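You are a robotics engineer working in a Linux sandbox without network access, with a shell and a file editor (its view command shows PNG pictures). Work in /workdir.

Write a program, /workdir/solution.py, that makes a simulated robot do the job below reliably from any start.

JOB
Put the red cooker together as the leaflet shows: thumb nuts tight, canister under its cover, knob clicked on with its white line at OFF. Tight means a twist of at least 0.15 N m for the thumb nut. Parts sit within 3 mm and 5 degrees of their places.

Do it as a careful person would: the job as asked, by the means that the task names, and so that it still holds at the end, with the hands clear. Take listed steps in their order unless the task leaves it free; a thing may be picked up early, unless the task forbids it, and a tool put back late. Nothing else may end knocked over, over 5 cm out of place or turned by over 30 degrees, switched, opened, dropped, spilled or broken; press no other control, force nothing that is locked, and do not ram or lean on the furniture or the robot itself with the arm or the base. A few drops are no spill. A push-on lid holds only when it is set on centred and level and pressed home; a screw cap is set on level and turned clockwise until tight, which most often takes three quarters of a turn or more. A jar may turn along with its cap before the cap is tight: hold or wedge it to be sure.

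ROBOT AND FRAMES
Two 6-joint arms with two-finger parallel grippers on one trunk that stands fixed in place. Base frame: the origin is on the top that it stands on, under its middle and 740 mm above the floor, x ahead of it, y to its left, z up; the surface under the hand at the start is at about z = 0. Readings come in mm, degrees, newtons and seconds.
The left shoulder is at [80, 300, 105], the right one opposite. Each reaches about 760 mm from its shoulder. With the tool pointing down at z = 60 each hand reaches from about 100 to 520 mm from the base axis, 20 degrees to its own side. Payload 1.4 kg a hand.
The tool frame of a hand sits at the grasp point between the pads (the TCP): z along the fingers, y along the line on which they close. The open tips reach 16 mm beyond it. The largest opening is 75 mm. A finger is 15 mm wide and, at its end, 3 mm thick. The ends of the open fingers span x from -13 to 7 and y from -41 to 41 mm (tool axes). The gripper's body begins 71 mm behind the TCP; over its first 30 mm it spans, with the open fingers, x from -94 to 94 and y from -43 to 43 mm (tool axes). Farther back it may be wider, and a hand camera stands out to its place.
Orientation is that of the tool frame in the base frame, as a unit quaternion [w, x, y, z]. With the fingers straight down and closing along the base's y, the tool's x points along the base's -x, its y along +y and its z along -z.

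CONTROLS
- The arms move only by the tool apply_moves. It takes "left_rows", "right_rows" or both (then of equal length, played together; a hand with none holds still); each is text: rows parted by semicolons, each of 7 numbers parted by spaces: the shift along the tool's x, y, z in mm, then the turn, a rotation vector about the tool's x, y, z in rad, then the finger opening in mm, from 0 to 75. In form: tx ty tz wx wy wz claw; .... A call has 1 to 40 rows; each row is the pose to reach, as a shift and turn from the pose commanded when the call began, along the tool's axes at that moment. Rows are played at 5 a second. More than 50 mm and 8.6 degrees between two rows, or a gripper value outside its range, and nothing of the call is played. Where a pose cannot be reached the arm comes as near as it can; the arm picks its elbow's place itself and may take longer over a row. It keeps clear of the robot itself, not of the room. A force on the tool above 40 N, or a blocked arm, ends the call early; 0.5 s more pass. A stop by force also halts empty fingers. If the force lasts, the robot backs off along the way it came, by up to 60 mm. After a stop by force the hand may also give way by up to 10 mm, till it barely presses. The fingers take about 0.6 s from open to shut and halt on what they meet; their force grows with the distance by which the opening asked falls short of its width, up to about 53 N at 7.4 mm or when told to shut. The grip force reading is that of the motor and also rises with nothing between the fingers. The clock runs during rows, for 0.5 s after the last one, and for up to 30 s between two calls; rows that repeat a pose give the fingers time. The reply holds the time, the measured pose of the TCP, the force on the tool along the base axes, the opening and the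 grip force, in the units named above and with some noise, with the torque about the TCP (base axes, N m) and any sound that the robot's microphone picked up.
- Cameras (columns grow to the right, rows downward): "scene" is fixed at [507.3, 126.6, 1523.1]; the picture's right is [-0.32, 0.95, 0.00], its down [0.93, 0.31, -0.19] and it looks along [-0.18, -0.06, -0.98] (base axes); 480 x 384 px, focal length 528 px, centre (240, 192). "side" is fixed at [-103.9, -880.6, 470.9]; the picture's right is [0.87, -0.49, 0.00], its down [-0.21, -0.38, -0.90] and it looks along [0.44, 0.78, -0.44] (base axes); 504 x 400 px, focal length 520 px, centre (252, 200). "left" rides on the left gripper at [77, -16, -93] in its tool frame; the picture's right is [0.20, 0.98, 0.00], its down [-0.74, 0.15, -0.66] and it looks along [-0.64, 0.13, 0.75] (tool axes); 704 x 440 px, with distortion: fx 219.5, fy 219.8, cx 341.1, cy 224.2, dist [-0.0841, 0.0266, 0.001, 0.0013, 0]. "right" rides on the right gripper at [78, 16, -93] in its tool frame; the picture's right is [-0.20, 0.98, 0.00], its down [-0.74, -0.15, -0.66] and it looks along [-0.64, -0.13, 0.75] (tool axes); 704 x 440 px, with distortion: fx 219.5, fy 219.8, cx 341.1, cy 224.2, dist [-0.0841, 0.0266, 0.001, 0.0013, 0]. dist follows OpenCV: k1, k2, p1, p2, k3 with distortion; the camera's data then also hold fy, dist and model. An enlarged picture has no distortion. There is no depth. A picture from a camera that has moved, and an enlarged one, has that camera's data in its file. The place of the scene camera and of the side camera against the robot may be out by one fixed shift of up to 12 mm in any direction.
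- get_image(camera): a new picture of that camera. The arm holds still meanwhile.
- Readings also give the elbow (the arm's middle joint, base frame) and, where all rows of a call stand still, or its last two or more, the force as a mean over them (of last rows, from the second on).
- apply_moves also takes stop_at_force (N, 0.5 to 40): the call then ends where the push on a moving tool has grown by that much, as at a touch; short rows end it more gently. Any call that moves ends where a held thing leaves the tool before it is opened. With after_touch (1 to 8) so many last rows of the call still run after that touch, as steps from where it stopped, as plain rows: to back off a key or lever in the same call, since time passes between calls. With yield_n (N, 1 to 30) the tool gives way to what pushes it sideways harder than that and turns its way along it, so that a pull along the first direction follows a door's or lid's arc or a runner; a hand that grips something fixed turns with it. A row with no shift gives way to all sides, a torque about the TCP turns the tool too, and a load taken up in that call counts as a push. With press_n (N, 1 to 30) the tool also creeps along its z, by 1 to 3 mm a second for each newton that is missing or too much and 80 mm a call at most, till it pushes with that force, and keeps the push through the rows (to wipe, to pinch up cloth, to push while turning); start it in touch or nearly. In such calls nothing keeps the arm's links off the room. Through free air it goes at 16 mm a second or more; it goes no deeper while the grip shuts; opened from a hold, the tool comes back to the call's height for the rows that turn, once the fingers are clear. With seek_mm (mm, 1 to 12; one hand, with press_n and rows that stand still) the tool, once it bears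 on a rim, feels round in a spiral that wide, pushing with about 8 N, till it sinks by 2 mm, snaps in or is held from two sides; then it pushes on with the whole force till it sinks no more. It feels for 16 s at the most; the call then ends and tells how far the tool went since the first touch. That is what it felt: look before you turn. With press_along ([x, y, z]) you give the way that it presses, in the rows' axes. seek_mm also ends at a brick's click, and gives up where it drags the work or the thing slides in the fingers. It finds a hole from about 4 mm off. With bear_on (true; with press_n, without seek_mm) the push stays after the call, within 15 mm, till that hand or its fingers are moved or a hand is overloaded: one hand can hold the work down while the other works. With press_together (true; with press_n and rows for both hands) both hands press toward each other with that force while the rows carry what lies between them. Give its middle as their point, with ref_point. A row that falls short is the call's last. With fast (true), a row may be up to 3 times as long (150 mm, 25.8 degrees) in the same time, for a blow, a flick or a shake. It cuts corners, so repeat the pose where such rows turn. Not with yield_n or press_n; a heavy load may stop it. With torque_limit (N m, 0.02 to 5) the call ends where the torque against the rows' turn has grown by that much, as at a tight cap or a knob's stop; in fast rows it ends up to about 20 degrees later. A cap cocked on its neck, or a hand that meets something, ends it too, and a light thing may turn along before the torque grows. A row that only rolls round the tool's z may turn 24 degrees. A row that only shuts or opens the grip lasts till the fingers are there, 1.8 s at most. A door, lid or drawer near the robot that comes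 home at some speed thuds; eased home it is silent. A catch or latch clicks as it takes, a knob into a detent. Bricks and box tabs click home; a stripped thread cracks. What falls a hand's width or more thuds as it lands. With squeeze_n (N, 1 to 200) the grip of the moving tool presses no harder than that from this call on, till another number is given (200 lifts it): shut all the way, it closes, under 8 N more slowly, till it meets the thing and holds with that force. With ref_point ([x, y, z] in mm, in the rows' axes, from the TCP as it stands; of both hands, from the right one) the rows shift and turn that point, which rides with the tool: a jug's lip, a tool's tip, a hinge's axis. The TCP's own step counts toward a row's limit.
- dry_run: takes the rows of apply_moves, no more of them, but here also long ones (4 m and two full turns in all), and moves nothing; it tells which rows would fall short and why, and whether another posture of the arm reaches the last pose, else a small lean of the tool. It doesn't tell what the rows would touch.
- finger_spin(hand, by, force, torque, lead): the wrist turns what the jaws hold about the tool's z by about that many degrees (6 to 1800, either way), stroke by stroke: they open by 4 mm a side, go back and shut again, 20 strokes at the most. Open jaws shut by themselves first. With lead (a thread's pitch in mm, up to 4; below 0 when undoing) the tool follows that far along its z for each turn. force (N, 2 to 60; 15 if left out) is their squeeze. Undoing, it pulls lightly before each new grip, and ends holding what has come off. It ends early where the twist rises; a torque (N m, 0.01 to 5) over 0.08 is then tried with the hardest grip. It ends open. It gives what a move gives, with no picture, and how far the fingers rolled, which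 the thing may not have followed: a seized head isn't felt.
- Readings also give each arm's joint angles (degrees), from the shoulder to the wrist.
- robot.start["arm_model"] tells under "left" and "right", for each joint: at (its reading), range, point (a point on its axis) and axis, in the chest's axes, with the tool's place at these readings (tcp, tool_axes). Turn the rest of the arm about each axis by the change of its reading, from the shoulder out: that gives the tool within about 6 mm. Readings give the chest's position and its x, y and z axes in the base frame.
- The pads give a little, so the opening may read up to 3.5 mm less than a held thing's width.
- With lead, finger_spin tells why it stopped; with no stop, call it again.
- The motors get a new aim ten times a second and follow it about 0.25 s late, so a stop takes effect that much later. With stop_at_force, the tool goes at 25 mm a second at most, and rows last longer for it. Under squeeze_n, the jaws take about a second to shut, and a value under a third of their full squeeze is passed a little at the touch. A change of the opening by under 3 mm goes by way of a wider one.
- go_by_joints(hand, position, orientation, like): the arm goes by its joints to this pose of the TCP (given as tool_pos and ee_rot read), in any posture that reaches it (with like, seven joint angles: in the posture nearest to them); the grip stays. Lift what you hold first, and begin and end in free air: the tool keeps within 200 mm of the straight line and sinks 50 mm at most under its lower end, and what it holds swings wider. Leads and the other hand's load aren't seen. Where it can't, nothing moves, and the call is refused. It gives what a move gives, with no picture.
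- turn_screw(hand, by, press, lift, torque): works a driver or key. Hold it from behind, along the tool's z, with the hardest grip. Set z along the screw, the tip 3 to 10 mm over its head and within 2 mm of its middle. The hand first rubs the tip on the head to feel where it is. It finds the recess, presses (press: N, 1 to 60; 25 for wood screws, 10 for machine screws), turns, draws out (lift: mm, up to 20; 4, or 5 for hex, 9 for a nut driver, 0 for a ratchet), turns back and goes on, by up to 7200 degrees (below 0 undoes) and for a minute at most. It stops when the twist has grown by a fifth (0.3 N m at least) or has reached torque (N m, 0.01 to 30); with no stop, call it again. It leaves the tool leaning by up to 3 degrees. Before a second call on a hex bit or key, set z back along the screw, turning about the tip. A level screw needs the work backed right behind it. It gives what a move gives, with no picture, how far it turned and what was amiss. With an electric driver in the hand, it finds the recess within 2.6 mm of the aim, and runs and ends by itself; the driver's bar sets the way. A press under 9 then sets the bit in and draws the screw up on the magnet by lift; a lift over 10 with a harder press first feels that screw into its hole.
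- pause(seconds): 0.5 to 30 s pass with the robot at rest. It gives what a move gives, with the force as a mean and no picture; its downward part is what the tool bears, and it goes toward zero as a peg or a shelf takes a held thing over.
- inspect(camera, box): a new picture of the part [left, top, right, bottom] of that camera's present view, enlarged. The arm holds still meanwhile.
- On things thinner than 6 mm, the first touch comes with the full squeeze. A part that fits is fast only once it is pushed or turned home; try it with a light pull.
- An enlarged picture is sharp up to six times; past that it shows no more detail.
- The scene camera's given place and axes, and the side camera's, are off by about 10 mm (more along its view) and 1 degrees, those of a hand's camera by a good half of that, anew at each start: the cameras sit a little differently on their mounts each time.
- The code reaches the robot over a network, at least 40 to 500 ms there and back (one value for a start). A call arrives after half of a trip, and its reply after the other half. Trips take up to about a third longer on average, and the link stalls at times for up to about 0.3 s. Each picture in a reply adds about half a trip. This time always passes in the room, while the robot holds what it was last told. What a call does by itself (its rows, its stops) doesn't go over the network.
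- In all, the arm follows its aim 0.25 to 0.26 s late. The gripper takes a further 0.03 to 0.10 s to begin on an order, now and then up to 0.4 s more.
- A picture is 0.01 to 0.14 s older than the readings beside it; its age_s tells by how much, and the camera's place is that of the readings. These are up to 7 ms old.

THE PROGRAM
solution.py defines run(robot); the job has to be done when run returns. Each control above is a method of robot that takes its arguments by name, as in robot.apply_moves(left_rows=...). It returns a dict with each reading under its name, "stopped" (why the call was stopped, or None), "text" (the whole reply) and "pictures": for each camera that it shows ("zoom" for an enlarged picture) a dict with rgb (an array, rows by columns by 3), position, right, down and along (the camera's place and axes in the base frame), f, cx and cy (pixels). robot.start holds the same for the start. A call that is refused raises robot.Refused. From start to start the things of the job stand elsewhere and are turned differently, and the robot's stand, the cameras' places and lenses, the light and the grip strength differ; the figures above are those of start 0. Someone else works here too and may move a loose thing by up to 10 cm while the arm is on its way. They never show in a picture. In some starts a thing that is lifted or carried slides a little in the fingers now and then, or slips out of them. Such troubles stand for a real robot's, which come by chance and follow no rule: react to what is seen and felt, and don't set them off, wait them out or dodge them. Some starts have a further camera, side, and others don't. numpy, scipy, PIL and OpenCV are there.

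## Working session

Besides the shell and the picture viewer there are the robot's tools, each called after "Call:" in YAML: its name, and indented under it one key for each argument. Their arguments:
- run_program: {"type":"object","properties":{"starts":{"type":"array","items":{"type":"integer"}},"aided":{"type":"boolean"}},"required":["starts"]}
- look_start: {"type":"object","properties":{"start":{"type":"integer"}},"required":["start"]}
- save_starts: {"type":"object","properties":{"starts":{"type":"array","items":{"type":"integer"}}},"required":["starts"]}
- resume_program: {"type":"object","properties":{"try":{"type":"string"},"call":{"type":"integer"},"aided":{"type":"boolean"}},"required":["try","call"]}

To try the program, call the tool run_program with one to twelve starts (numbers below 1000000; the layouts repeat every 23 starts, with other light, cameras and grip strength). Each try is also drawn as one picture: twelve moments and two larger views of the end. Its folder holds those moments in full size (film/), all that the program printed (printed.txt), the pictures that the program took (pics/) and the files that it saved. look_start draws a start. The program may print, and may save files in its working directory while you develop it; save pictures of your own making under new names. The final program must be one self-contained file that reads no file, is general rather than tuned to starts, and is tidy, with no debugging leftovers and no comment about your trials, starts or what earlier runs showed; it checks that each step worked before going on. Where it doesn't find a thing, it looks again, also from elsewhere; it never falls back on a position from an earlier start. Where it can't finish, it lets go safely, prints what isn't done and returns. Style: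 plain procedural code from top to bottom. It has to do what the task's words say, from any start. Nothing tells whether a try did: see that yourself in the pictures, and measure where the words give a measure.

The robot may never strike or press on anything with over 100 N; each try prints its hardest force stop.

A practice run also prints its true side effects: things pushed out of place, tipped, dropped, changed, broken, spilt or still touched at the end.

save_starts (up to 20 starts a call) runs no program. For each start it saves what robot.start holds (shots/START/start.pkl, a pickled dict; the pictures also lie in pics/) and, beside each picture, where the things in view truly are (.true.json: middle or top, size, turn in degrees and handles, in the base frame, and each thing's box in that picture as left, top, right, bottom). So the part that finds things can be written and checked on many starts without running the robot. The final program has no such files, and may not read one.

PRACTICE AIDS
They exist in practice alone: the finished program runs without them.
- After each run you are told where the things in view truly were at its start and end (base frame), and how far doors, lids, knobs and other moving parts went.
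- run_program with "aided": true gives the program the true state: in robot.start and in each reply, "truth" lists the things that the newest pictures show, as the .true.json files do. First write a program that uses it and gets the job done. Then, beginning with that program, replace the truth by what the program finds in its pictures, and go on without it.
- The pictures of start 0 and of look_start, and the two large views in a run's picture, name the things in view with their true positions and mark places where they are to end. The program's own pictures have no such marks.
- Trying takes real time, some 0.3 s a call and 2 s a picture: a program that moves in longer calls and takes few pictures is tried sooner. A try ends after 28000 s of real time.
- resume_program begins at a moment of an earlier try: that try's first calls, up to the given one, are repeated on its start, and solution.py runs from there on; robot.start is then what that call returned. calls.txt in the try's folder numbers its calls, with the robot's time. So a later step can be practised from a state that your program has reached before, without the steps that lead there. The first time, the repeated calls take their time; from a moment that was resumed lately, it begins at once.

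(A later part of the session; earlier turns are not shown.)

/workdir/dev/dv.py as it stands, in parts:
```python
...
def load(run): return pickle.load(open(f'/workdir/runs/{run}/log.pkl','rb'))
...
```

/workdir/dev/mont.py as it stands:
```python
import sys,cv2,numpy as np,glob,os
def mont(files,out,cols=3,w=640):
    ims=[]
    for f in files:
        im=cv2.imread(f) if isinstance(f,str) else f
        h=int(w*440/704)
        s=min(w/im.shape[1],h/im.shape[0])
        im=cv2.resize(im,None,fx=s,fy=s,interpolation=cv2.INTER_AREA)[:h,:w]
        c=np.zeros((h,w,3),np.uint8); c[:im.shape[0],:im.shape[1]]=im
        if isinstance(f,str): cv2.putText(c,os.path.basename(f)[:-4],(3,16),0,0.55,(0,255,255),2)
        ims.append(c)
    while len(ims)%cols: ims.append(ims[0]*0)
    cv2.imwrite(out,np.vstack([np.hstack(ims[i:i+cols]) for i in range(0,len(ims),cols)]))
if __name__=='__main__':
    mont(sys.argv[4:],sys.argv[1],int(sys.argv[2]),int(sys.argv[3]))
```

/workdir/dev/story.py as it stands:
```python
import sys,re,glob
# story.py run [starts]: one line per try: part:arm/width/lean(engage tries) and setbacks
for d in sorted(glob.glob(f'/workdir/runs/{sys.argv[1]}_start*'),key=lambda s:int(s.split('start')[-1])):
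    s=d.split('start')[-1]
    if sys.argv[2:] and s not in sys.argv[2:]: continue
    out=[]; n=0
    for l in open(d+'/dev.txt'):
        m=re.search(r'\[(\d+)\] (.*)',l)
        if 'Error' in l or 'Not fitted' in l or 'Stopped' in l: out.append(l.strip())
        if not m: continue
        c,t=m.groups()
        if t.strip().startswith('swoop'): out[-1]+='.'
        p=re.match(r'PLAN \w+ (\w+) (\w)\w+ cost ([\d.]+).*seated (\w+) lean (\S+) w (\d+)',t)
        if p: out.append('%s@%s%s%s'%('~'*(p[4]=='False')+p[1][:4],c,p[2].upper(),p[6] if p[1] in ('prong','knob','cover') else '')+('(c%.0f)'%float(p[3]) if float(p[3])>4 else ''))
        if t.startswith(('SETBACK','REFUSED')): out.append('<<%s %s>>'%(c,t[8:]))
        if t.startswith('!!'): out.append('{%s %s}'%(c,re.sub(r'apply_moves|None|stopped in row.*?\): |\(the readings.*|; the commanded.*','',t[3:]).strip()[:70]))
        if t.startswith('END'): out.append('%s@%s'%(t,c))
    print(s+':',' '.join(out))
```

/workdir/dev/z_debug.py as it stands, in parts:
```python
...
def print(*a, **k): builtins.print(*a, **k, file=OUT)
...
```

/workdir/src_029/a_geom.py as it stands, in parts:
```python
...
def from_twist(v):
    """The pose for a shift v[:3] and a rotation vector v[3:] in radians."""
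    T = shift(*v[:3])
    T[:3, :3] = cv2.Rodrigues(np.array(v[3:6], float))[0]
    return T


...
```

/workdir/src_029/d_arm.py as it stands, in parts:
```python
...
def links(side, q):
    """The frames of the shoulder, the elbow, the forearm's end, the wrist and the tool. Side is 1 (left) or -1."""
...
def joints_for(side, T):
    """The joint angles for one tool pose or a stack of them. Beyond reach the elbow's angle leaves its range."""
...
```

Call:
run_program:
  starts: [55,94,97,100,115,116,122,126,129,133,135,136]
  aided: true

```text
start 55: the program ran to its end; ended at 1721 s after 814 calls; force stops 0; side effects: none; picture: runs/030_start55/film.png
truly, at the start (base frame, mm): red cooker middle [364.0, -77.0, 42.0], turned -88.0 degrees; drip pan middle [450.0, 286.0, 19.0], turned -97.0 degrees; burner base middle [217.0, 333.0, 21.0], turned -174.0 degrees; flame ring middle [197.0, 164.0, 14.0], turned -1.0 degrees; burner cap middle [132.0, -31.0, 8.0], turned -17.0 degrees; pot prong middle [272.0, -287.0, 34.0], turned 180.0 degrees; pot prong middle [272.0, -334.0, 34.0], turned 180.0 degrees; pot prong middle [272.0, -381.0, 34.0], turned 180.0 degrees; pot prong middle [272.0, -428.0, 34.0], turned 180.0 degrees; blue gas canister middle [440.0, -299.0, 37.0], turned -90.0 degrees; canister cover middle [440.0, -402.0, 21.0], turned -90.0 degrees; thumb nut middle [513.0, -561.0, 9.0], turned 138.0 degrees; thumb nut middle [691.0, -371.0, 9.0], turned 84.0 degrees; control knob middle [318.0, -523.0, 20.0], turned -109.0 degrees; grey draining board middle [368.0, 247.0, 4.0], turned -87.0 degrees; slotted draining board middle [375.0, -387.0, 13.0], turned -90.0 degrees
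truly, at the end (base frame, mm): red cooker middle [364.0, -78.0, 42.0], turned -88.0 degrees; drip pan middle [361.0, -30.0, 71.0], turned -88.0 degrees; burner base middle [362.0, -30.0, 76.0], turned 36.0 degrees; flame ring middle [362.0, -31.0, 88.0], turned -152.0 degrees; burner cap middle [361.0, -30.0, 97.0], turned -60.0 degrees; pot prong middle [359.0, 36.0, 89.0], turned 92.0 degrees; pot prong middle [295.0, -33.0, 89.0], turned -178.0 degrees; pot prong middle [364.0, -97.0, 89.0], turned -87.0 degrees; pot prong middle [428.0, -28.0, 89.0], turned 2.0 degrees; blue gas canister middle [397.0, -188.0, 41.0], turned -88.0 degrees; canister cover middle [398.0, -188.0, 79.0], turned 92.0 degrees; thumb nut middle [426.0, -90.0, 72.0], turned -171.0 degrees; thumb nut middle [298.0, 29.0, 72.0], turned 121.0 degrees; control knob middle [275.0, -193.0, 86.0], turned -88.0 degrees; grey draining board middle [368.0, 247.0, 4.0], turned -87.0 degrees; slotted draining board middle [375.0, -387.0, 13.0], turned -90.0 degrees

start 94: the program ran to its end; ended at 2009 s after 873 calls; force stops 0; side effects: none; picture: runs/030_start94/film.png
truly, at the start (base frame, mm): red cooker middle [343.0, 21.0, 42.0], turned -89.0 degrees; drip pan middle [391.0, 436.0, 19.0], turned -96.0 degrees; burner base middle [90.0, 478.0, 13.0], turned 94.0 degrees; flame ring middle [120.0, 132.0, 7.0], turned -85.0 degrees; burner cap middle [435.0, 254.0, 16.0], turned -172.0 degrees; pot prong middle [222.0, -187.0, 34.0], turned 180.0 degrees; pot prong middle [222.0, -234.0, 34.0], turned 180.0 degrees; pot prong middle [222.0, -281.0, 34.0], turned 180.0 degrees; pot prong middle [222.0, -328.0, 34.0], turned 180.0 degrees; blue gas canister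 middle [390.0, -199.0, 37.0], turned -90.0 degrees; canister cover middle [481.0, -313.0, 21.0], turned 77.0 degrees; thumb nut middle [323.0, -344.0, 17.0], turned 87.0 degrees; thumb nut middle [515.0, -429.0, 13.0], turned -121.0 degrees; control knob middle [331.0, -478.0, 13.0], turned -127.0 degrees; slotted draining board middle [325.0, -287.0, 13.0], turned -90.0 degrees; grey draining board middle [325.0, 353.0, 4.0], turned -90.0 degrees
truly, at the end (base frame, mm): red cooker middle [343.0, 22.0, 42.0], turned -89.0 degrees; drip pan middle [341.0, 69.0, 71.0], turned 91.0 degrees; flame ring middle [341.0, 71.0, 88.0], turned -127.0 degrees; burner cap middle [341.0, 71.0, 97.0], turned 158.0 degrees; pot prong middle [275.0, 68.0, 89.0], turned -180.0 degrees; pot prong middle [339.0, 135.0, 89.0], turned 91.0 degrees; pot prong middle [342.0, 3.0, 89.0], turned -88.0 degrees; pot prong middle [407.0, 71.0, 89.0], turned 1.0 degrees; blue gas canister middle [375.0, -89.0, 41.0], turned -89.0 degrees; canister cover middle [378.0, -90.0, 79.0], turned -89.0 degrees; thumb nut middle [405.0, 9.0, 72.0], turned 140.0 degrees; thumb nut middle [278.0, 129.0, 72.0], turned -175.0 degrees; control knob middle [253.0, -92.0, 86.0], turned -89.0 degrees; grey draining board middle [325.0, 353.0, 4.0], turned -90.0 degrees; slotted draining board middle [325.0, -287.0, 13.0], turned -90.0 degrees

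start 97: the program ran to its end; ended at 1797 s after 856 calls; force stops 0; side effects: none; picture: runs/030_start97/film.png
truly, at the start (base frame, mm): red cooker middle [359.0, 21.0, 42.0], turned 7.0 degrees; drip pan middle [450.0, 447.0, 19.0], turned -4.0 degrees; burner base middle [271.0, 490.0, 19.0], turned -165.0 degrees; flame ring middle [466.0, 262.0, 15.0], turned -51.0 degrees; burner cap middle [227.0, 394.0, 16.0], turned 178.0 degrees; pot prong middle [262.0, -172.0, 34.0], turned 178.0 degrees; pot prong middle [260.0, -219.0, 34.0], turned 178.0 degrees; pot prong middle [258.0, -266.0, 34.0], turned 178.0 degrees; pot prong middle [256.0, -313.0, 34.0], turned 178.0 degrees; blue gas canister middle [429.0, -191.0, 37.0], turned -92.0 degrees; canister cover middle [425.0, -294.0, 21.0], turned -92.0 degrees; thumb nut middle [348.0, -485.0, 9.0], turned -57.0 degrees; thumb nut middle [531.0, -463.0, 9.0], turned -67.0 degrees; control knob middle [253.0, -442.0, 13.0], turned 109.0 degrees; slotted draining board middle [361.0, -276.0, 13.0], turned -92.0 degrees; grey draining board middle [375.0, 353.0, 4.0], turned -90.0 degrees
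truly, at the end (base frame, mm): red cooker middle [360.0, 21.0, 42.0], turned 7.0 degrees; drip pan middle [312.0, 16.0, 71.0], turned 7.0 degrees; burner base middle [313.0, 16.0, 76.0], turned 69.0 degrees; flame ring middle [313.0, 17.0, 88.0], turned -85.0 degrees; burner cap middle [313.0, 17.0, 97.0], turned 84.0 degrees; pot prong middle [305.0, 82.0, 89.0], turned 97.0 degrees; pot prong middle [247.0, 9.0, 89.0], turned -173.0 degrees; pot prong middle [320.0, -50.0, 89.0], turned -82.0 degrees; pot prong middle [378.0, 25.0, 89.0], turned 7.0 degrees; blue gas canister middle [467.0, 64.0, 41.0], turned 7.0 degrees; canister cover middle [466.0, 66.0, 79.0], turned 7.0 degrees; thumb nut middle [259.0, -54.0, 72.0], turned 23.0 degrees; thumb nut middle [367.0, 85.0, 72.0], turned -10.0 degrees; control knob middle [482.0, -58.0, 86.0], turned 7.0 degrees; grey draining board middle [375.0, 353.0, 4.0], turned -90.0 degrees; slotted draining board middle [361.0, -277.0, 13.0], turned -92.0 degrees

start 100: the program ran to its end; ended at 1835 s after 858 calls; force stops 0; side effects: none; picture: runs/030_start100/film.png
truly, at the start (base frame, mm): red cooker middle [345.0, 33.0, 42.0], turned 18.0 degrees; drip pan middle [455.0, 415.0, 19.0], turned 35.0 degrees; burner base middle [255.0, 441.0, 21.0], turned -90.0 degrees; flame ring middle [253.0, 327.0, 15.0], turned -111.0 degrees; burner cap middle [108.0, 452.0, 8.0], turned -137.0 degrees; pot prong middle [272.0, -187.0, 34.0], turned 180.0 degrees; pot prong middle [272.0, -234.0, 34.0], turned 180.0 degrees; pot prong middle [272.0, -281.0, 34.0], turned 180.0 degrees; pot prong middle [272.0, -328.0, 34.0], turned 180.0 degrees; blue gas canister middle [440.0, -199.0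, 37.0], turned -90.0 degrees; canister cover middle [440.0, -302.0, 21.0], turned -90.0 degrees; thumb nut middle [296.0, -449.0, 9.0], turned 99.0 degrees; thumb nut middle [592.0, -354.0, 9.0], turned 87.0 degrees; control knob middle [196.0, -398.0, 19.0], turned 75.0 degrees; grey draining board middle [375.0, 353.0, 4.0], turned -90.0 degrees; slotted draining board middle [375.0, -287.0, 13.0], turned -90.0 degrees
truly, at the end (base frame, mm): red cooker middle [345.0, 33.0, 42.0], turned 18.0 degrees; drip pan middle [301.0, 18.0, 71.0], turned 18.0 degrees; burner base middle [300.0, 18.0, 76.0], turned -173.0 degrees; flame ring middle [301.0, 19.0, 88.0], turned 178.0 degrees; burner cap middle [301.0, 18.0, 97.0], turned 68.0 degrees; pot prong middle [281.0, 81.0, 89.0], turned 108.0 degrees; pot prong middle [238.0, -3.0, 89.0], turned -162.0 degrees; pot prong middle [321.0, -45.0, 89.0], turned -72.0 degrees; pot prong middle [364.0, 38.0, 89.0], turned 19.0 degrees; blue gas canister middle [443.0, 94.0, 41.0], turned 18.0 degrees; canister cover middle [443.0, 96.0, 79.0], turned -162.0 degrees; thumb nut middle [260.0, -59.0, 72.0], turned -174.0 degrees; thumb nut middle [340.0, 97.0, 72.0], turned 136.0 degrees; control knob middle [480.0, -21.0, 86.0], turned 18.0 degrees; grey draining board middle [375.0, 353.0, 4.0], turned -90.0 degrees; slotted draining board middle [375.0, -287.0, 13.0], turned -90.0 degrees

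start 115: the program ran to its end; ended at 2014 s after 930 calls; force stops 0; side effects: none; picture: runs/030_start115/film.png
truly, at the start (base frame, mm): red cooker middle [385.0, 38.0, 42.0], turned -92.0 degrees; drip pan middle [420.0, 350.0, 19.0], turned -87.0 degrees; burner base middle [298.0, 531.0, 13.0], turned -132.0 degrees; flame ring middle [177.0, 445.0, 12.0], turned 180.0 degrees; burner cap middle [154.0, 210.0, 8.0], turned 160.0 degrees; pot prong middle [272.0, -187.0, 34.0], turned 180.0 degrees; pot prong middle [272.0, -234.0, 34.0], turned 180.0 degrees; pot prong middle [272.0, -281.0, 34.0], turned 180.0 degrees; pot prong middle [272.0, -328.0, 34.0], turned 180.0 degrees; blue gas canister middle [440.0, -199.0, 37.0], turned -90.0 degrees; canister cover middle [440.0, -302.0, 21.0], turned -90.0 degrees; thumb nut middle [231.0, -501.0, 9.0], turned 105.0 degrees; thumb nut middle [349.0, -496.0, 9.0], turned -52.0 degrees; control knob middle [209.0, -395.0, 21.0], turned 8.0 degrees; slotted draining board middle [375.0, -287.0, 13.0], turned -90.0 degrees; grey draining board middle [368.0, 349.0, 4.0], turned -89.0 degrees
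truly, at the end (base frame, mm): red cooker middle [384.0, 37.0, 42.0], turned -92.0 degrees; drip pan middle [385.0, 84.0, 71.0], turned -92.0 degrees; burner base middle [386.0, 84.0, 76.0], turned -147.0 degrees; flame ring middle [387.0, 83.0, 88.0], turned 0.0 degrees; burner cap middle [387.0, 84.0, 97.0], turned -129.0 degrees; pot prong middle [387.0, 150.0, 89.0], turned 87.0 degrees; pot prong middle [319.0, 86.0, 89.0], turned 177.0 degrees; pot prong middle [451.0, 81.0, 89.0], turned -3.0 degrees; pot prong middle [383.0, 17.0, 89.0], turned -91.0 degrees; blue gas canister middle [412.0, -76.0, 41.0], turned -92.0 degrees; canister cover middle [410.0, -76.0, 79.0], turned -92.0 degrees; thumb nut middle [445.0, 20.0, 72.0], turned -177.0 degrees; thumb nut middle [326.0, 148.0, 72.0], turned 38.0 degrees; control knob middle [286.0, -71.0, 86.0], turned -92.0 degrees; grey draining board middle [368.0, 349.0, 4.0], turned -89.0 degrees; slotted draining board middle [375.0, -287.0, 13.0], turned -90.0 degrees

start 116: the program ran to its end; ended at 1968 s after 799 calls; force stops 0; side effects: none; picture: runs/030_start116/film.png
truly, at the start (base frame, mm): red cooker middle [395.0, 238.0, 42.0], turned -90.0 degrees; drip pan middle [494.0, 626.0, 19.0], turned -11.0 degrees; burner base middle [117.0, 446.0, 13.0], turned 100.0 degrees; flame ring middle [144.0, 574.0, 7.0], turned -97.0 degrees; burner cap middle [322.0, 640.0, 16.0], turned 104.0 degrees; pot prong middle [272.0, 13.0, 34.0], turned 180.0 degrees; pot prong middle [272.0, -34.0, 34.0], turned 180.0 degrees; pot prong middle [272.0, -81.0, 34.0], turned 180.0 degrees; pot prong middle [272.0, -128.0, 34.0], turned 180.0 degrees; blue gas canister middle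 [440.0, 1.0, 37.0], turned -90.0 degrees; canister cover middle [440.0, -102.0, 21.0], turned -90.0 degrees; thumb nut middle [387.0, -266.0, 9.0], turned 84.0 degrees; thumb nut middle [414.0, -311.0, 9.0], turned -90.0 degrees; control knob middle [126.0, -185.0, 13.0], turned -180.0 degrees; slotted draining board middle [375.0, -87.0, 13.0], turned -90.0 degrees; cooker leaflet middle [650.0, 233.0, 133.0], turned -90.0 degrees
truly, at the end (base frame, mm): red cooker middle [395.0, 238.0, 42.0], turned -90.0 degrees; drip pan middle [395.0, 284.0, 71.0], turned -90.0 degrees; burner base middle [395.0, 284.0, 76.0], turned 21.0 degrees; flame ring middle [395.0, 284.0, 88.0], turned -176.0 degrees; burner cap middle [396.0, 285.0, 97.0], turned 59.0 degrees; pot prong middle [394.0, 350.0, 89.0], turned 90.0 degrees; pot prong middle [461.0, 284.0, 89.0], turned 1.0 degrees; pot prong middle [329.0, 283.0, 89.0], turned -179.0 degrees; pot prong middle [396.0, 218.0, 89.0], turned -89.0 degrees; blue gas canister middle [427.0, 126.0, 41.0], turned -90.0 degrees; canister cover middle [428.0, 126.0, 79.0], turned -90.0 degrees; thumb nut middle [457.0, 223.0, 72.0], turned -176.0 degrees; thumb nut middle [332.0, 346.0, 72.0], turned 40.0 degrees; control knob middle [303.0, 125.0, 86.0], turned -89.0 degrees; grey draining board middle [375.0, 553.0, 4.0], turned -90.0 degrees; green t-shirt middle [564.0, -585.0, 35.0], its own corners (two of the hem, then the upper outer ends) [[483.0, -580.0, 2.0], [559.0, -562.0, 1.0], [580.0, -683.0, 1.0], [503.0, -512.0, 3.0]], the middle of its top edge [656.0, -638.0, 2.0], 17% lying open

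start 122: the program ran to its end; ended at 1906 s after 851 calls; force stops 0; side effects: none; picture: runs/030_start122/film.png
truly, at the start (base frame, mm): red cooker middle [397.0, 226.0, 42.0], turned -92.0 degrees; drip pan middle [442.0, 627.0, 19.0], turned 6.0 degrees; burner base middle [124.0, 684.0, 13.0], turned 83.0 degrees; flame ring middle [73.0, 547.0, 7.0], turned -121.0 degrees; burner cap middle [178.0, 295.0, 8.0], turned 165.0 degrees; pot prong middle [250.0, 14.0, 34.0], turned 178.0 degrees; pot prong middle [248.0, -33.0, 34.0], turned 178.0 degrees; pot prong middle [247.0, -80.0, 34.0], turned 178.0 degrees; pot prong middle [246.0, -127.0, 34.0], turned 178.0 degrees; blue gas canister middle [417.0, -3.0, 37.0], turned -92.0 degrees; canister cover middle [456.0, -104.0, 21.0], turned 84.0 degrees; thumb nut middle [405.0, -197.0, 17.0], turned 42.0 degrees; thumb nut middle [431.0, -311.0, 9.0], turned -66.0 degrees; control knob middle [234.0, -229.0, 18.0], turned 65.0 degrees; cooker leaflet middle [643.0, 256.0, 133.0], turned -90.0 degrees; slotted draining board middle [350.0, -89.0, 13.0], turned -92.0 degrees
truly, at the end (base frame, mm): red cooker middle [396.0, 226.0, 42.0], turned -92.0 degrees; drip pan middle [397.0, 274.0, 71.0], turned -92.0 degrees; burner base middle [398.0, 273.0, 76.0], turned 0.0 degrees; flame ring middle [399.0, 274.0, 88.0], turned 155.0 degrees; burner cap middle [399.0, 274.0, 97.0], turned -20.0 degrees; pot prong middle [399.0, 340.0, 89.0], turned 89.0 degrees; pot prong middle [331.0, 276.0, 89.0], turned 178.0 degrees; pot prong middle [463.0, 271.0, 89.0], turned -2.0 degrees; pot prong middle [396.0, 207.0, 89.0], turned -92.0 degrees; blue gas canister middle [424.0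, 113.0, 41.0], turned -92.0 degrees; canister cover middle [425.0, 113.0, 79.0], turned 88.0 degrees; thumb nut middle [337.0, 337.0, 72.0], turned 105.0 degrees; thumb nut middle [458.0, 209.0, 72.0], turned -76.0 degrees; control knob middle [300.0, 117.0, 86.0], turned -91.0 degrees; grey draining board middle [354.0, 543.0, 4.0], turned -89.0 degrees; green t-shirt middle [564.0, -585.0, 35.0], its own corners (two of the hem, then the upper outer ends) [[483.0, -580.0, 2.0], [559.0, -562.0, 1.0], [580.0, -683.0, 1.0], [503.0, -512.0, 3.0]], the middle of its top edge [656.0, -638.0, 2.0], 17% lying open

start 126: the program ran to its end; ended at 1764 s after 817 calls; force stops 0; side effects: none; picture: runs/030_start126/film.png
truly, at the start (base frame, mm): red cooker middle [395.0, 136.0, 42.0], turned -87.0 degrees; drip pan middle [480.0, 480.0, 19.0], turned 101.0 degrees; burner base middle [206.0, 529.0, 21.0], turned -94.0 degrees; flame ring middle [191.0, 169.0, 7.0], turned 77.0 degrees; burner cap middle [196.0, 332.0, 13.0], turned 124.0 degrees; pot prong middle [272.0, -87.0, 34.0], turned 180.0 degrees; pot prong middle [272.0, -134.0, 34.0], turned 180.0 degrees; pot prong middle [272.0, -181.0, 34.0], turned 180.0 degrees; pot prong middle [272.0, -228.0, 34.0], turned 180.0 degrees; blue gas canister middle [440.0, -99.0, 37.0], turned -90.0 degrees; canister cover middle [440.0, -202.0, 21.0], turned -90.0 degrees; thumb nut middle [361.0, -308.0, 17.0], turned -176.0 degrees; thumb nut middle [509.0, -312.0, 17.0], turned 86.0 degrees; control knob middle [192.0, -367.0, 13.0], turned 120.0 degrees; slotted draining board middle [375.0, -187.0, 13.0], turned -90.0 degrees; grey draining board middle [375.0, 453.0, 4.0],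 turned -90.0 degrees
truly, at the end (base frame, mm): red cooker middle [395.0, 136.0, 42.0], turned -87.0 degrees; drip pan middle [394.0, 184.0, 71.0], turned 93.0 degrees; burner base middle [393.0, 183.0, 76.0], turned -168.0 degrees; flame ring middle [394.0, 184.0, 88.0], turned 153.0 degrees; burner cap middle [395.0, 184.0, 97.0], turned 133.0 degrees; pot prong middle [391.0, 250.0, 89.0], turned 93.0 degrees; pot prong middle [328.0, 181.0, 89.0], turned -178.0 degrees; pot prong middle [460.0, 187.0, 89.0], turned 2.0 degrees; pot prong middle [397.0, 117.0, 89.0], turned -87.0 degrees; blue gas canister middle [433.0, 26.0, 41.0], turned -87.0 degrees; canister cover middle [432.0, 26.0, 79.0], turned -87.0 degrees; thumb nut middle [328.0, 242.0, 72.0], turned -6.0 degrees; thumb nut middle [458.0, 124.0, 72.0], turned -131.0 degrees; control knob middle [308.0, 20.0, 86.0], turned -87.0 degrees; grey draining board middle [375.0, 453.0, 4.0], turned -90.0 degrees; slotted draining board middle [380.0, -186.0, 13.0], turned -90.0 degrees

start 129: the program ran to its end; ended at 2147 s after 933 calls; force stops 0; side effects: none; picture: runs/030_start129/film.png
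truly, at the start (base frame, mm): red cooker middle [360.0, 27.0, 42.0], turned -91.0 degrees; drip pan middle [413.0, 469.0, 19.0], turned 93.0 degrees; burner base middle [209.0, 449.0, 21.0], turned 110.0 degrees; flame ring middle [33.0, 166.0, 7.0], turned -14.0 degrees; burner cap middle [249.0, 300.0, 16.0], turned 81.0 degrees; pot prong middle [262.0, -188.0, 34.0], turned 178.0 degrees; pot prong middle [260.0, -235.0, 34.0], turned 178.0 degrees; pot prong middle [258.0, -282.0, 34.0], turned 178.0 degrees; pot prong middle [257.0, -328.0, 34.0], turned 178.0 degrees; blue gas canister middle [429.0, -206.0, 37.0], turned -92.0 degrees; canister cover middle [425.0, -309.0, 21.0], turned -92.0 degrees; thumb nut middle [409.0, -491.0, 9.0], turned 41.0 degrees; thumb nut middle [460.0, -495.0, 9.0], turned -170.0 degrees; control knob middle [273.0, -508.0, 13.0], turned -52.0 degrees; slotted draining board middle [361.0, -291.0, 13.0], turned -92.0 degrees; grey draining board middle [375.0, 353.0, 4.0], turned -90.0 degrees
truly, at the end (base frame, mm): red cooker middle [360.0, 27.0, 42.0], turned -91.0 degrees; drip pan middle [361.0, 74.0, 71.0], turned -91.0 degrees; burner base middle [361.0, 74.0, 76.0], turned 21.0 degrees; flame ring middle [361.0, 74.0, 88.0], turned -44.0 degrees; burner cap middle [362.0, 74.0, 97.0], turned 20.0 degrees; pot prong middle [361.0, 140.0, 89.0], turned 90.0 degrees; pot prong middle [295.0, 75.0, 89.0], turned 180.0 degrees; pot prong middle [361.0, 7.0, 89.0], turned -91.0 degrees; pot prong middle [427.0, 73.0, 89.0], turned 0.0 degrees; blue gas canister middle [391.0, -86.0, 41.0], turned -91.0 degrees; canister cover middle [390.0, -86.0, 79.0], turned 89.0 degrees; thumb nut middle [421.0, 11.0, 72.0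], turned 122.0 degrees; thumb nut middle [299.0, 136.0, 72.0], turned -91.0 degrees; control knob middle [265.0, -84.0, 86.0], turned -91.0 degrees; grey draining board middle [375.0, 353.0, 4.0], turned -90.0 degrees; slotted draining board middle [361.0, -292.0, 13.0], turned -92.0 degrees

start 133: the program ran to its end; ended at 1884 s after 894 calls; force stops 1, the hardest at 40 N; side effects: none; picture: runs/030_start133/film.png
truly, at the start (base frame, mm): red cooker middle [369.0, 236.0, 42.0], turned -91.0 degrees; drip pan middle [420.0, 614.0, 19.0], turned 85.0 degrees; burner base middle [153.0, 601.0, 17.0], turned -44.0 degrees; flame ring middle [151.0, 205.0, 7.0], turned 90.0 degrees; burner cap middle [200.0, 737.0, 8.0], turned 146.0 degrees; pot prong middle [241.0, 18.0, 34.0], turned 176.0 degrees; pot prong middle [237.0, -29.0, 34.0], turned 176.0 degrees; pot prong middle [234.0, -76.0, 34.0], turned 176.0 degrees; pot prong middle [230.0, -123.0, 34.0], turned 176.0 degrees; blue gas canister middle [408.0, -7.0, 37.0], turned -94.0 degrees; canister cover middle [400.0, -110.0, 21.0], turned -94.0 degrees; thumb nut middle [378.0, -198.0, 17.0], turned 73.0 degrees; thumb nut middle [554.0, -204.0, 9.0], turned -177.0 degrees; control knob middle [277.0, -210.0, 21.0], turned 169.0 degrees; cooker leaflet middle [629.0, 220.0, 133.0], turned -90.0 degrees; slotted draining board middle [336.0, -90.0, 13.0], turned -94.0 degrees
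truly, at the end (base frame, mm): red cooker middle [367.0, 235.0, 42.0], turned -91.0 degrees; drip pan middle [367.0, 282.0, 71.0], turned -91.0 degrees; burner base middle [368.0, 282.0, 76.0], turned -53.0 degrees; flame ring middle [367.0, 283.0, 88.0], turned 102.0 degrees; burner cap middle [367.0, 284.0, 97.0], turned 124.0 degrees; pot prong middle [369.0, 348.0, 89.0], turned 89.0 degrees; pot prong middle [301.0, 283.0, 89.0], turned 180.0 degrees; pot prong middle [366.0, 215.0, 89.0], turned -90.0 degrees; pot prong middle [433.0, 281.0, 89.0], turned -1.0 degrees; blue gas canister middle [394.0, 122.0, 41.0], turned -91.0 degrees; canister cover middle [396.0, 123.0, 79.0], turned -91.0 degrees; thumb nut middle [429.0, 219.0, 72.0], turned 113.0 degrees; thumb nut middle [307.0, 345.0, 72.0], turned -22.0 degrees; control knob middle [272.0, 125.0, 86.0], turned -91.0 degrees; grey draining board middle [339.0, 551.0, 4.0], turned -90.0 degrees; green t-shirt middle [564.0, -585.0, 35.0], its own corners (two of the hem, then the upper outer ends) [[483.0, -580.0, 2.0], [559.0, -562.0, 1.0], [580.0, -683.0, 1.0], [503.0, -512.0, 3.0]], the middle of its top edge [656.0, -638.0, 2.0], 17% lying open

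start 135: the program ran to its end; ended at 2026 s after 919 calls; force stops 0; side effects: none; picture: runs/030_start135/film.png
truly, at the start (base frame, mm): red cooker middle [375.0, 133.0, 42.0], turned -90.0 degrees; drip pan middle [427.0, 453.0, 19.0], turned -88.0 degrees; burner base middle [417.0, 650.0, 13.0], turned 179.0 degrees; flame ring middle [115.0, 468.0, 7.0], turned -21.0 degrees; burner cap middle [192.0, 292.0, 8.0], turned -52.0 degrees; pot prong middle [255.0, -84.0, 34.0], turned -177.0 degrees; pot prong middle [257.0, -131.0, 34.0], turned -177.0 degrees; pot prong middle [259.0, -178.0, 34.0], turned -177.0 degrees; pot prong middle [261.0, -225.0, 34.0], turned -177.0 degrees; blue gas canister middle [424.0, -88.0, 37.0], turned -87.0 degrees; canister cover middle [428.0, -191.0, 21.0], turned -87.0 degrees; thumb nut middle [402.0, -390.0, 9.0], turned 138.0 degrees; thumb nut middle [597.0, -325.0, 9.0], turned 8.0 degrees; control knob middle [249.0, -392.0, 13.0], turned -74.0 degrees; slotted draining board middle [363.0, -179.0, 13.0], turned -87.0 degrees; grey draining board middle [375.0, 453.0, 4.0], turned -90.0 degrees
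truly, at the end (base frame, mm): red cooker middle [375.0, 133.0, 42.0], turned -90.0 degrees; drip pan middle [376.0, 180.0, 71.0], turned -90.0 degrees; burner base middle [376.0, 180.0, 76.0], turned 136.0 degrees; flame ring middle [376.0, 181.0, 88.0], turned -146.0 degrees; burner cap middle [375.0, 181.0, 97.0], turned 144.0 degrees; pot prong middle [443.0, 180.0, 89.0], turned 0.0 degrees; pot prong middle [376.0, 246.0, 89.0], turned 90.0 degrees; pot prong middle [310.0, 181.0, 89.0], turned 180.0 degrees; pot prong middle [377.0, 114.0, 89.0], turned -90.0 degrees; blue gas canister middle [407.0, 21.0, 41.0], turned -90.0 degrees; canister cover middle [407.0, 20.0, 79.0], turned -90.0 degrees; thumb nut middle [437.0, 117.0, 72.0], turned -157.0 degrees; thumb nut middle [314.0, 242.0, 72.0], turned -178.0 degrees; control knob middle [282.0, 21.0, 86.0], turned -90.0 degrees; grey draining board middle [375.0, 453.0, 4.0], turned -90.0 degrees; slotted draining board middle [363.0, -180.0, 13.0], turned -88.0 degrees

start 136: the program ran to its end; ended at 225 s after 81 calls; force stops 0; side effects: none; picture: runs/030_start136/film.png
truly, at the start (base frame, mm): red cooker middle [374.0, 146.0, 42.0], turned -89.0 degrees; drip pan middle [427.0, 453.0, 19.0], turned -88.0 degrees; burner base middle [133.0, 629.0, 13.0], turned -58.0 degrees; flame ring middle [135.0, 453.0, 7.0], turned 36.0 degrees; burner cap middle [255.0, 541.0, 16.0], turned -62.0 degrees; pot prong middle [272.0, -87.0, 34.0], turned 180.0 degrees; pot prong middle [272.0, -134.0, 34.0], turned 180.0 degrees; pot prong middle [272.0, -181.0, 34.0], turned 180.0 degrees; pot prong middle [272.0, -228.0, 34.0], turned 180.0 degrees; blue gas canister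 middle [440.0, -99.0, 37.0], turned -90.0 degrees; canister cover middle [440.0, -202.0, 21.0], turned -90.0 degrees; thumb nut middle [411.0, -364.0, 9.0], turned 171.0 degrees; thumb nut middle [511.0, -299.0, 17.0], turned 86.0 degrees; control knob middle [279.0, -303.0, 21.0], turned -22.0 degrees; slotted draining board middle [375.0, -187.0, 13.0], turned -90.0 degrees; grey draining board middle [375.0, 453.0, 4.0], turned -90.0 degrees
truly, at the end (base frame, mm): red cooker middle [374.0, 146.0, 42.0], turned -89.0 degrees; drip pan middle [427.0, 453.0, 19.0], turned -88.0 degrees; burner base middle [133.0, 629.0, 13.0], turned -58.0 degrees; flame ring middle [135.0, 453.0, 7.0], turned 36.0 degrees; burner cap middle [255.0, 541.0, 16.0], turned -62.0 degrees; pot prong middle [272.0, -87.0, 34.0], turned 180.0 degrees; pot prong middle [272.0, -134.0, 34.0], turned 180.0 degrees; pot prong middle [272.0, -181.0, 34.0], turned 180.0 degrees; pot prong middle [272.0, -228.0, 34.0], turned 180.0 degrees; blue gas canister middle [440.0, -99.0, 37.0], turned -90.0 degrees; canister cover middle [440.0, -202.0, 21.0], turned -90.0 degrees; thumb nut middle [411.0, -364.0, 9.0], turned 171.0 degrees; thumb nut middle [511.0, -299.0, 17.0], turned 86.0 degrees; control knob middle [279.0, -303.0, 21.0], turned -22.0 degrees; slotted draining board middle [375.0, -187.0, 13.0], turned -90.0 degrees; cooker leaflet middle [650.0, 133.0, 133.0], turned -90.0 degrees
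```

```bash
cd /workdir; python3 dev/story.py 030; tail -15 runs/030_start136/dev.txt | cut -c1-220
```

```text
55: pan@90L <<90 the right arm has no clear way>> {95 right hand out of reach, approached as far as the arm can: row 36 (row} <<95 the right arm was held up>> pan@105L. nut@140R. ~nut@234R(c6) ~nut@237R(c7) <<246 the fingers do not get round the thumb nut>> ~nut@256R(c11) nut@283R... base@408L. ring@444R ring@448R. cap@478R. pron@511R56. pron@548R56.. pron@595R56.. pron@646R56. knob@682R11 knob@684R11. {711 heard: snap} cani@716R.. cove@782R55 cove@784R55. END t=2713 cpu=303@814
94: pan@89L. nut@125R. ~nut@221R(c14) ~nut@246R(c9) nut@270L nut@274L..... base@420L. ring@452L. cap@482L. pron@510R56.. pron@558R56. pron@588L5. pron@623R56. pron@660R56.... <<736 no hand can bring the control knob to its place>> knob@743R11.. {783 heard: snap} cani@788R. cove@835R55. END t=3260 cpu=342@873
97: pan@79L. nut@110R nut@113R... nut@228R nut@231R. base@350L base@353L. ring@388L. cap@419L. pron@449R56.. pron@499R56. pron@532R56. pron@572R56.... ~knob@652R11 ~knob@654R11 knob@679R11. {712 heard: snap} ~cani@718R(c4) cani@748L. ~cove@795R11(c5) cove@817L11. END t=2752 cpu=291@856
100: pan@93L. nut@129R. nut@230R... base@377L. ring@413L. cap@445L. pron@475R56... pron@537R56. pron@568R56. pron@600R56.. knob@646R11 ~knob@648R11(c5) knob@670R11.... {743 heard: snap} ~cani@749R cani@781L. cove@819R55. END t=2797 cpu=284@858
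115: pan@110L. nut@145R. nut@281R. base@427L. ring@464L ring@466L. cap@497L. pron@526R56.. pron@577L5.. pron@627R56. pron@666L5(c6). pron@705R56. <<748 no hand can bring the control knob to its place>> ~knob@774R11 knob@797R11. {825 heard: snap} cani@830R.. cove@894R55 cove@896R55. END t=3169 cpu=341@930
116: pan@100L. ~nut@137R nut@162L.. ~nut@267R nut@290L.. base@400L. ring@435L. cap@466L. pron@499L56. pron@534L56. pron@568L5. pron@608L56. ~knob@648R11 knob@673L11 knob@676L11.. {714 heard: snap} cani@719L. cove@762L11. END t=2947 cpu=279@799
122: pan@80L. nut@118L. ~nut@214R nut@236L.... base@373L. ring@406L.. cap@451L(c5). pron@477L56. pron@515L5.. pron@562L56.. pron@610L5. pron@649L56.. ~knob@696R11 ~knob@699R11 knob@723L11.. {769 heard: snap} cani@774L. cove@816L11(c4). END t=2968 cpu=297@851
126: pan@91L. ~nut@126R nut@153L.. ~nut@260R nut@284L. base@384L. ring@416L. cap@447L cap@449L(c5). pron@483L56. pron@520L5.. pron@570L56.. pron@625L5. pron@657L56. knob@697R11 knob@700R11. {726 heard: snap} cani@731R(c5). cove@780R55. END t=2724 cpu=296@817
129: pan@99L. nut@139R. nut@258R.... base@425L. ~ring@461L(c8) {464 left hand out of reach, approached as far as the arm can: row 2 (row 2} <<464 the left arm was held up>> ~ring@475R(c9) ring@502L. cap@532L. pron@559R56.... <<650 the pot prong does not sit in its place>> pron@657L56 pron@662R56. pron@700R56. pron@738L5. pron@775R56.. knob@823R35. {853 heard: snap} cani@858R. cove@901R55 cove@903R55. END t=3320 cpu=378@933
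133: pan@98L. nut@134L nut@137L.... ~nut@277R <<286 the thumb nut does not lie as it seemed to>> ~nut@322R ~nut@326R nut@348L. base@443L base@445L {456 the held thing left the tool} <<456 the burner base is not in the fingers>> base@484L base@487L. ring@518L. cap@549L cap@551L. pron@582L5. pron@616L56 {626 the held thing left the tool} <<626 the pot prong is not in the fingers>> pron@635L56. pron@672L56. pron@702L56. knob@737R11.. {782 heard: snap} cani@787L. cove@828L55 cove@831L55 {846 the force on the tool passed its limit at 40 N} <<846 the left arm was held up>> cove@861L55. END t=2896 cpu=346@894
135: pan@85L {86 right hand out of reach, approached as far as the arm can: row 26 (row} <<86 the right arm was held up>> pan@96L. nut@129R nut@132R. ~nut@308R <<318 the thumb nut does not lie as it seemed to>> ~nut@329R ~nut@332R nut@358L. base@452L. ring@491L. cap@522L. <<554 the burner cap does not sit in its place>> cap@564L cap@569L cap@574L pron@579L56 pron@582L56. pron@621L5... pron@680L56. pron@716L56 pron@719L56. knob@754R35.... {821 heard: snap} cani@826R. cove@880R55. END t=3282 cpu=327@919
136: {81 right hand out of reach, approached as far as the arm can: row 14 (row} <<81 the right arm was held up>> Stopped: the right arm was held up. Not fitted: drip pan, thumb nut, burner base, flame ring, burner cap, pot prong, control knob, gas canister, canister cover. END t=692 cpu=104@81
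[76]   identify 0.33 d [8.85 9.92 2.9 ] a [  0.01   1.9  179.67] sd [0.5  2.88 6.22]
[77]   identify 0.80 d [ 8.38 -6.78  2.  ] a [  -0.4    -0.48 -179.79] sd [1.09 2.49 6.26]
[77]   identify 0.38 d [ 7.29 13.79  1.92] a [   0.     -0.29 -178.81] sd [0.62 2.19 6.4 ]
[77]   identify 0.37 d [-15.88  13.6    2.35] a [-0.5  -0.1  -0.55] sd [0.57 2.18 6.3 ]
[78]   identify 0.72 d [-2.94 -4.63  1.03] a [ -0.11  -0.22 -21.1 ] sd [0.95 2.45 4.8 ]
[78]   identify 0.54 d [-1.75 -6.47  0.82] a [ 5.8  -5.44 -5.35] sd [1.12 3.32 4.82]
[78]   identify 0.59 d [-0.41 -6.21 -1.98] a [-18.07 -17.54 166.69] sd [1.26 4.35 4.6 ]
[78]   identify 0.72 d [-1.31 -0.33 -0.65] a [ -7.17  10.08 146.07] sd [1.31 2.11 5.15]
[79]   identify 0.75 d [ 8.35 13.49  2.27] a [0.18 0.5  0.86] sd [0.71 1.1  3.79]
[79] SEARCH None pan 5/y0 cover 10/y1 canister 2/y1 nut 9 nut 7 cap 4 prong 6/y0 prong 6/y0 prong 7/y0 prong 5/y0 knob 8/y1 base 7 | missing ['flame ring']
[81] !! apply_moves None right hand out of reach, approached as far as the arm can: row 14 (row 14: the arm can't take that pose from this posture; short by 26.0 mm and 3.0 degrees)
[81] SETBACK the right arm was held up
Stopped: the right arm was held up.
Not fitted: drip pan, thumb nut, burner base, flame ring, burner cap, pot prong, control knob, gas canister, canister cover.
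[81] END t=692 cpu=104
```

```bash
cd /workdir; cat > dev/p46.py <<'E'
from dv import *
for run,ns in (('030_start136',(80,81)),('030_start135',(80,81,82,83,84,85,86)),('030_start55',range(84,97)),('030_start129',(462,463,464))):
    L=load(run); print(run); prev=None
    for e in L:
        if e[1]=='apply_moves':
            if e[0] in ns:
                h='left' if 'left_rows' in e[2] else 'right'; side=1 if h=='left' else -1; a0=e[4][h=='right'][0]
                rows=np.array([[float(x) for x in r.split()] for r in e[2][h+'_rows'].split(';')])
                Q=np.array([joints_for(side,links(side,a0)[-1]@from_twist(r[:6])) for r in rows])
                print(e[0],h,len(rows),'from',a0.round(),'to',Q[-1].round(),'read',e[3][h+'_joint angles'], 'other',e[3][('left' if h=='right' else 'right')+'_joint angles'])
                if 'out of reach' in e[3]['text']:
                    print([l for l in e[3]['text'].split('\n') if 'reach' in l]); 
                    for k in range(0,len(Q),3): print('   ',k+1,Q[k].round(),links(side,Q[k])[-1][:3,3].round())
E
cd dev; python3 p46.py
```

```text
030_start136
80 left 24 from [-45. -55. 138.  25.  90.   0.] to [51. 17. 59. 51. 90. -0.] read [51.0, 16.4, 0.0, 59.4, 50.2, 89.8, -0.5] other [-44.9, -55.2, 0.0, 138.0, 25.4, 90.3, 0.0]
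81 right 18 from [-45. -55. 138.  25.  90.   0.] to [107.  -5.  47. 261.  90. 180.] read [-56.9, -35.1, 0.0, 63.9, 38.6, 97.3, -2.6] other [50.9, 16.5, 0.0, 59.4, 50.2, 89.8, -0.5]
["right hand out of reach, approached as far as the arm can: row 14 (row 14: the arm can't take that pose from this posture; short by 26.0 mm and 3.0 degrees)"]
    1 [-47. -53. 132.  26.  90.   0.] [ 237. -487.  264.]
    4 [-51. -49. 115.  30.  90.  -0.] [ 219. -500.  365.]
    7 [-56. -44.  97.  34.  90.  -0.] [ 193. -500.  459.]
    10 [-61. -39.  80.  37.  90.  -0.] [ 162. -485.  543.]
    13 [-66. -34.  62.  41.  90.   0.] [ 130. -457.  614.]
    16 [ 109.   -8.   51.  258.   90. -180.] [ 101. -418.  671.]
030_start135
82 left 32 from [-45. -55. 138.  25.  90.   0.] to [55. 41. 28. 40. 90. -0.] read [55.5, 41.2, 0.0, 27.2, 40.1, 90.4, 0.6] other [-45.1, -55.1, 0.0, 138.1, 25.5, 89.8, -0.5]
83 right 18 from [-45. -55. 138.  25.  90.   0.] to [107.  -5.  47. 261.  90. 180.] read [-73.6, -28.7, 0.0, 40.5, 44.4, 88.5, 0.3] other [55.6, 41.7, 0.0, 26.3, 40.7, 90.4, 0.6]
86 right 40 from [-73. -28.  39.  46.  90.   0.] to [ 102.  -11.   68.   86.   91. -114.] read [42.3, -16.7, 0.0, 56.8, 71.8, 90.1, -75.2] other [55.6, 41.8, 0.0, 26.2, 40.7, 90.4, 0.6]
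['right hand out of reach, approached as far as the arm can: row 26 (row 26: the arm would meet the other arm; short by 21.0 mm and 6.0 degrees)']
    1 [112.  -6.  47. 260.  90. 177.] [ 102. -411.  678.]
    4 [126.  -9.  48. 255.  90. 168.] [ 139. -425.  655.]
    7 [-41. -25.  44.  53.  90. -21.] [ 181. -425.  630.]
    10 [-27. -23.  46.  56.  90. -30.] [ 225. -409.  605.]
    13 [-13. -22.  48.  60.  90. -39.] [ 264. -376.  580.]
    16 [  1. -21.  50.  63.  90. -48.] [ 294. -331.  556.]
    19 [ 15. -19.  52.  66.  90. -57.] [ 310. -275.  531.]
    22 [ 28. -18.  54.  69.  90. -66.] [ 310. -213.  506.]
    25 [ 42. -17.  57.  73.  91. -75.] [ 293. -150.  482.]
    28 [ 56. -15.  59.  76.  91. -84.] [257. -92. 458.]
    31 [ 70. -14.  61.  79.  91. -93.] [204. -44. 434.]
    34 [  83.  -13.   63.   82.   91. -102.] [139. -11. 410.]
    37 [  97.  -11.   65.   85.   91. -111.] [ 66.   3. 385.]
    40 [ 102.  -11.   68.   86.   91. -114.] [ 40.   3. 367.]
030_start55
87 left 26 from [-25. -55. 138.  25.  90.   0.] to [68. 47. 23. 76. 90. -0.] read [68.0, 49.0, 0.0, 19.6, 77.0, 89.8, -0.3] other [-45.3, -55.3, 0.0, 138.2, 25.3, 89.8, -0.3]
88 right 17 from [-45. -55. 138.  25.  90.   0.] to [ 134.    6.   44.  234.   90. -180.] read [-46.2, -30.6, 0.0, 26.2, 79.8, 88.8, 0.2] other [68.0, 49.5, 0.0, 18.6, 78.2, 89.8, -0.3]
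92 left 4 from [68. 47. 23. 76. 90.  0.] to [68. 47. 23. 76. 90.  0.] read [68.0, 49.5, 0.0, 18.5, 78.2, 89.8, -0.3] other [-45.8, -30.4, 0.0, 25.7, 80.4, 89.6, 0.2]
93 left 10 from [68. 47. 23. 76. 90.  0.] to [68. 38. 33. 67. 90. -0.] read [68.0, 38.2, 0.0, 33.8, 67.4, 89.7, -0.3] other [-45.8, -30.3, 0.0, 25.6, 80.4, 89.6, 0.2]
94 left 26 from [68. 38. 33. 67. 90. -0.] to [-25. -55. 138.  25.  90.  -0.] read [-24.4, -55.4, 0.0, 138.0, 26.1, 90.8, -0.1] other [-45.8, -30.3, 0.0, 25.6, 80.5, 89.7, 0.2]
95 right 40 from [-46. -30.  25.  82.  90.   0.] to [ 130.   -6.   66.   86.   90. -114.] read [117.0, -7.4, 0.0, 60.3, 86.4, 93.7, -103.5] other [-24.4, -55.4, 0.0, 138.1, 25.9, 90.8, -0.1]
["right hand out of reach, approached as far as the arm can: row 36 (row 36: the arm would meet the robot's body; short by 19.0 mm and 5.0 degrees)"]
    1 [139.   5.  43. 234.  90. 177.] [ 105. -342.  582.]
    4 [153.   1.  43. 232.  90. 168.] [ 136. -349.  570.]
    7 [167.  -2.  43. 230.  90. 159.] [ 170. -343.  556.]
    10 [-180.   -6.   43.  228.   90.  150.] [ 203. -321.  542.]
    13 [ 14. -21.  38.  84.  90. -39.] [ 228. -286.  527.]
    16 [ 28. -19.  41.  84.  90. -48.] [ 243. -240.  511.]
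    19 [ 42. -18.  44.  84.  90. -57.] [ 243. -186.  494.]
    22 [ 56. -16.  47.  85.  90. -66.] [ 224. -130.  477.]
    25 [ 70. -14.  50.  85.  90. -75.] [188. -78. 458.]
    28 [ 84. -12.  53.  86.  90. -84.] [135. -35. 437.]
    31 [ 97. -10.  56.  86.  90. -93.] [ 67.  -8. 416.]
    34 [ 111.   -8.   59.   87.   90. -102.] [-10.  -0. 393.]
    37 [ 125.   -6.   63.   87.   90. -111.] [-89. -15. 369.]
    40 [ 130.   -6.   66.   86.   90. -114.] [-115.  -24.  351.]
030_start129
462 left 38 from [36. 24. 77. 71. 91.  5.] to [123.   4. 124.  82.  97. -14.] read [123.4, 4.2, 0.0, 123.4, 82.8, 97.5, -13.1] other [-45.0, -55.2, 0.0, 138.9, 25.1, 89.4, -0.6]
464 left 6 from [123.   4. 124.  82.  97. -14.] to [124.   9. 129.  73.  97. -14.] read [123.6, 5.5, 0.0, 124.9, 80.1, 97.5, -13.3] other [-45.0, -55.2, 0.0, 138.9, 25.1, 89.4, -0.6]
["left hand out of reach, approached as far as the arm can: row 2 (row 2: the arm would meet the robot's body; short by 4.0 mm and 0.0 degrees)"]
    1 [123.   5. 125.  80.  97. -14.] [ 24. 187.  73.]
    4 [124.   8. 128.  75.  97. -14.] [ 23. 187.  50.]
```

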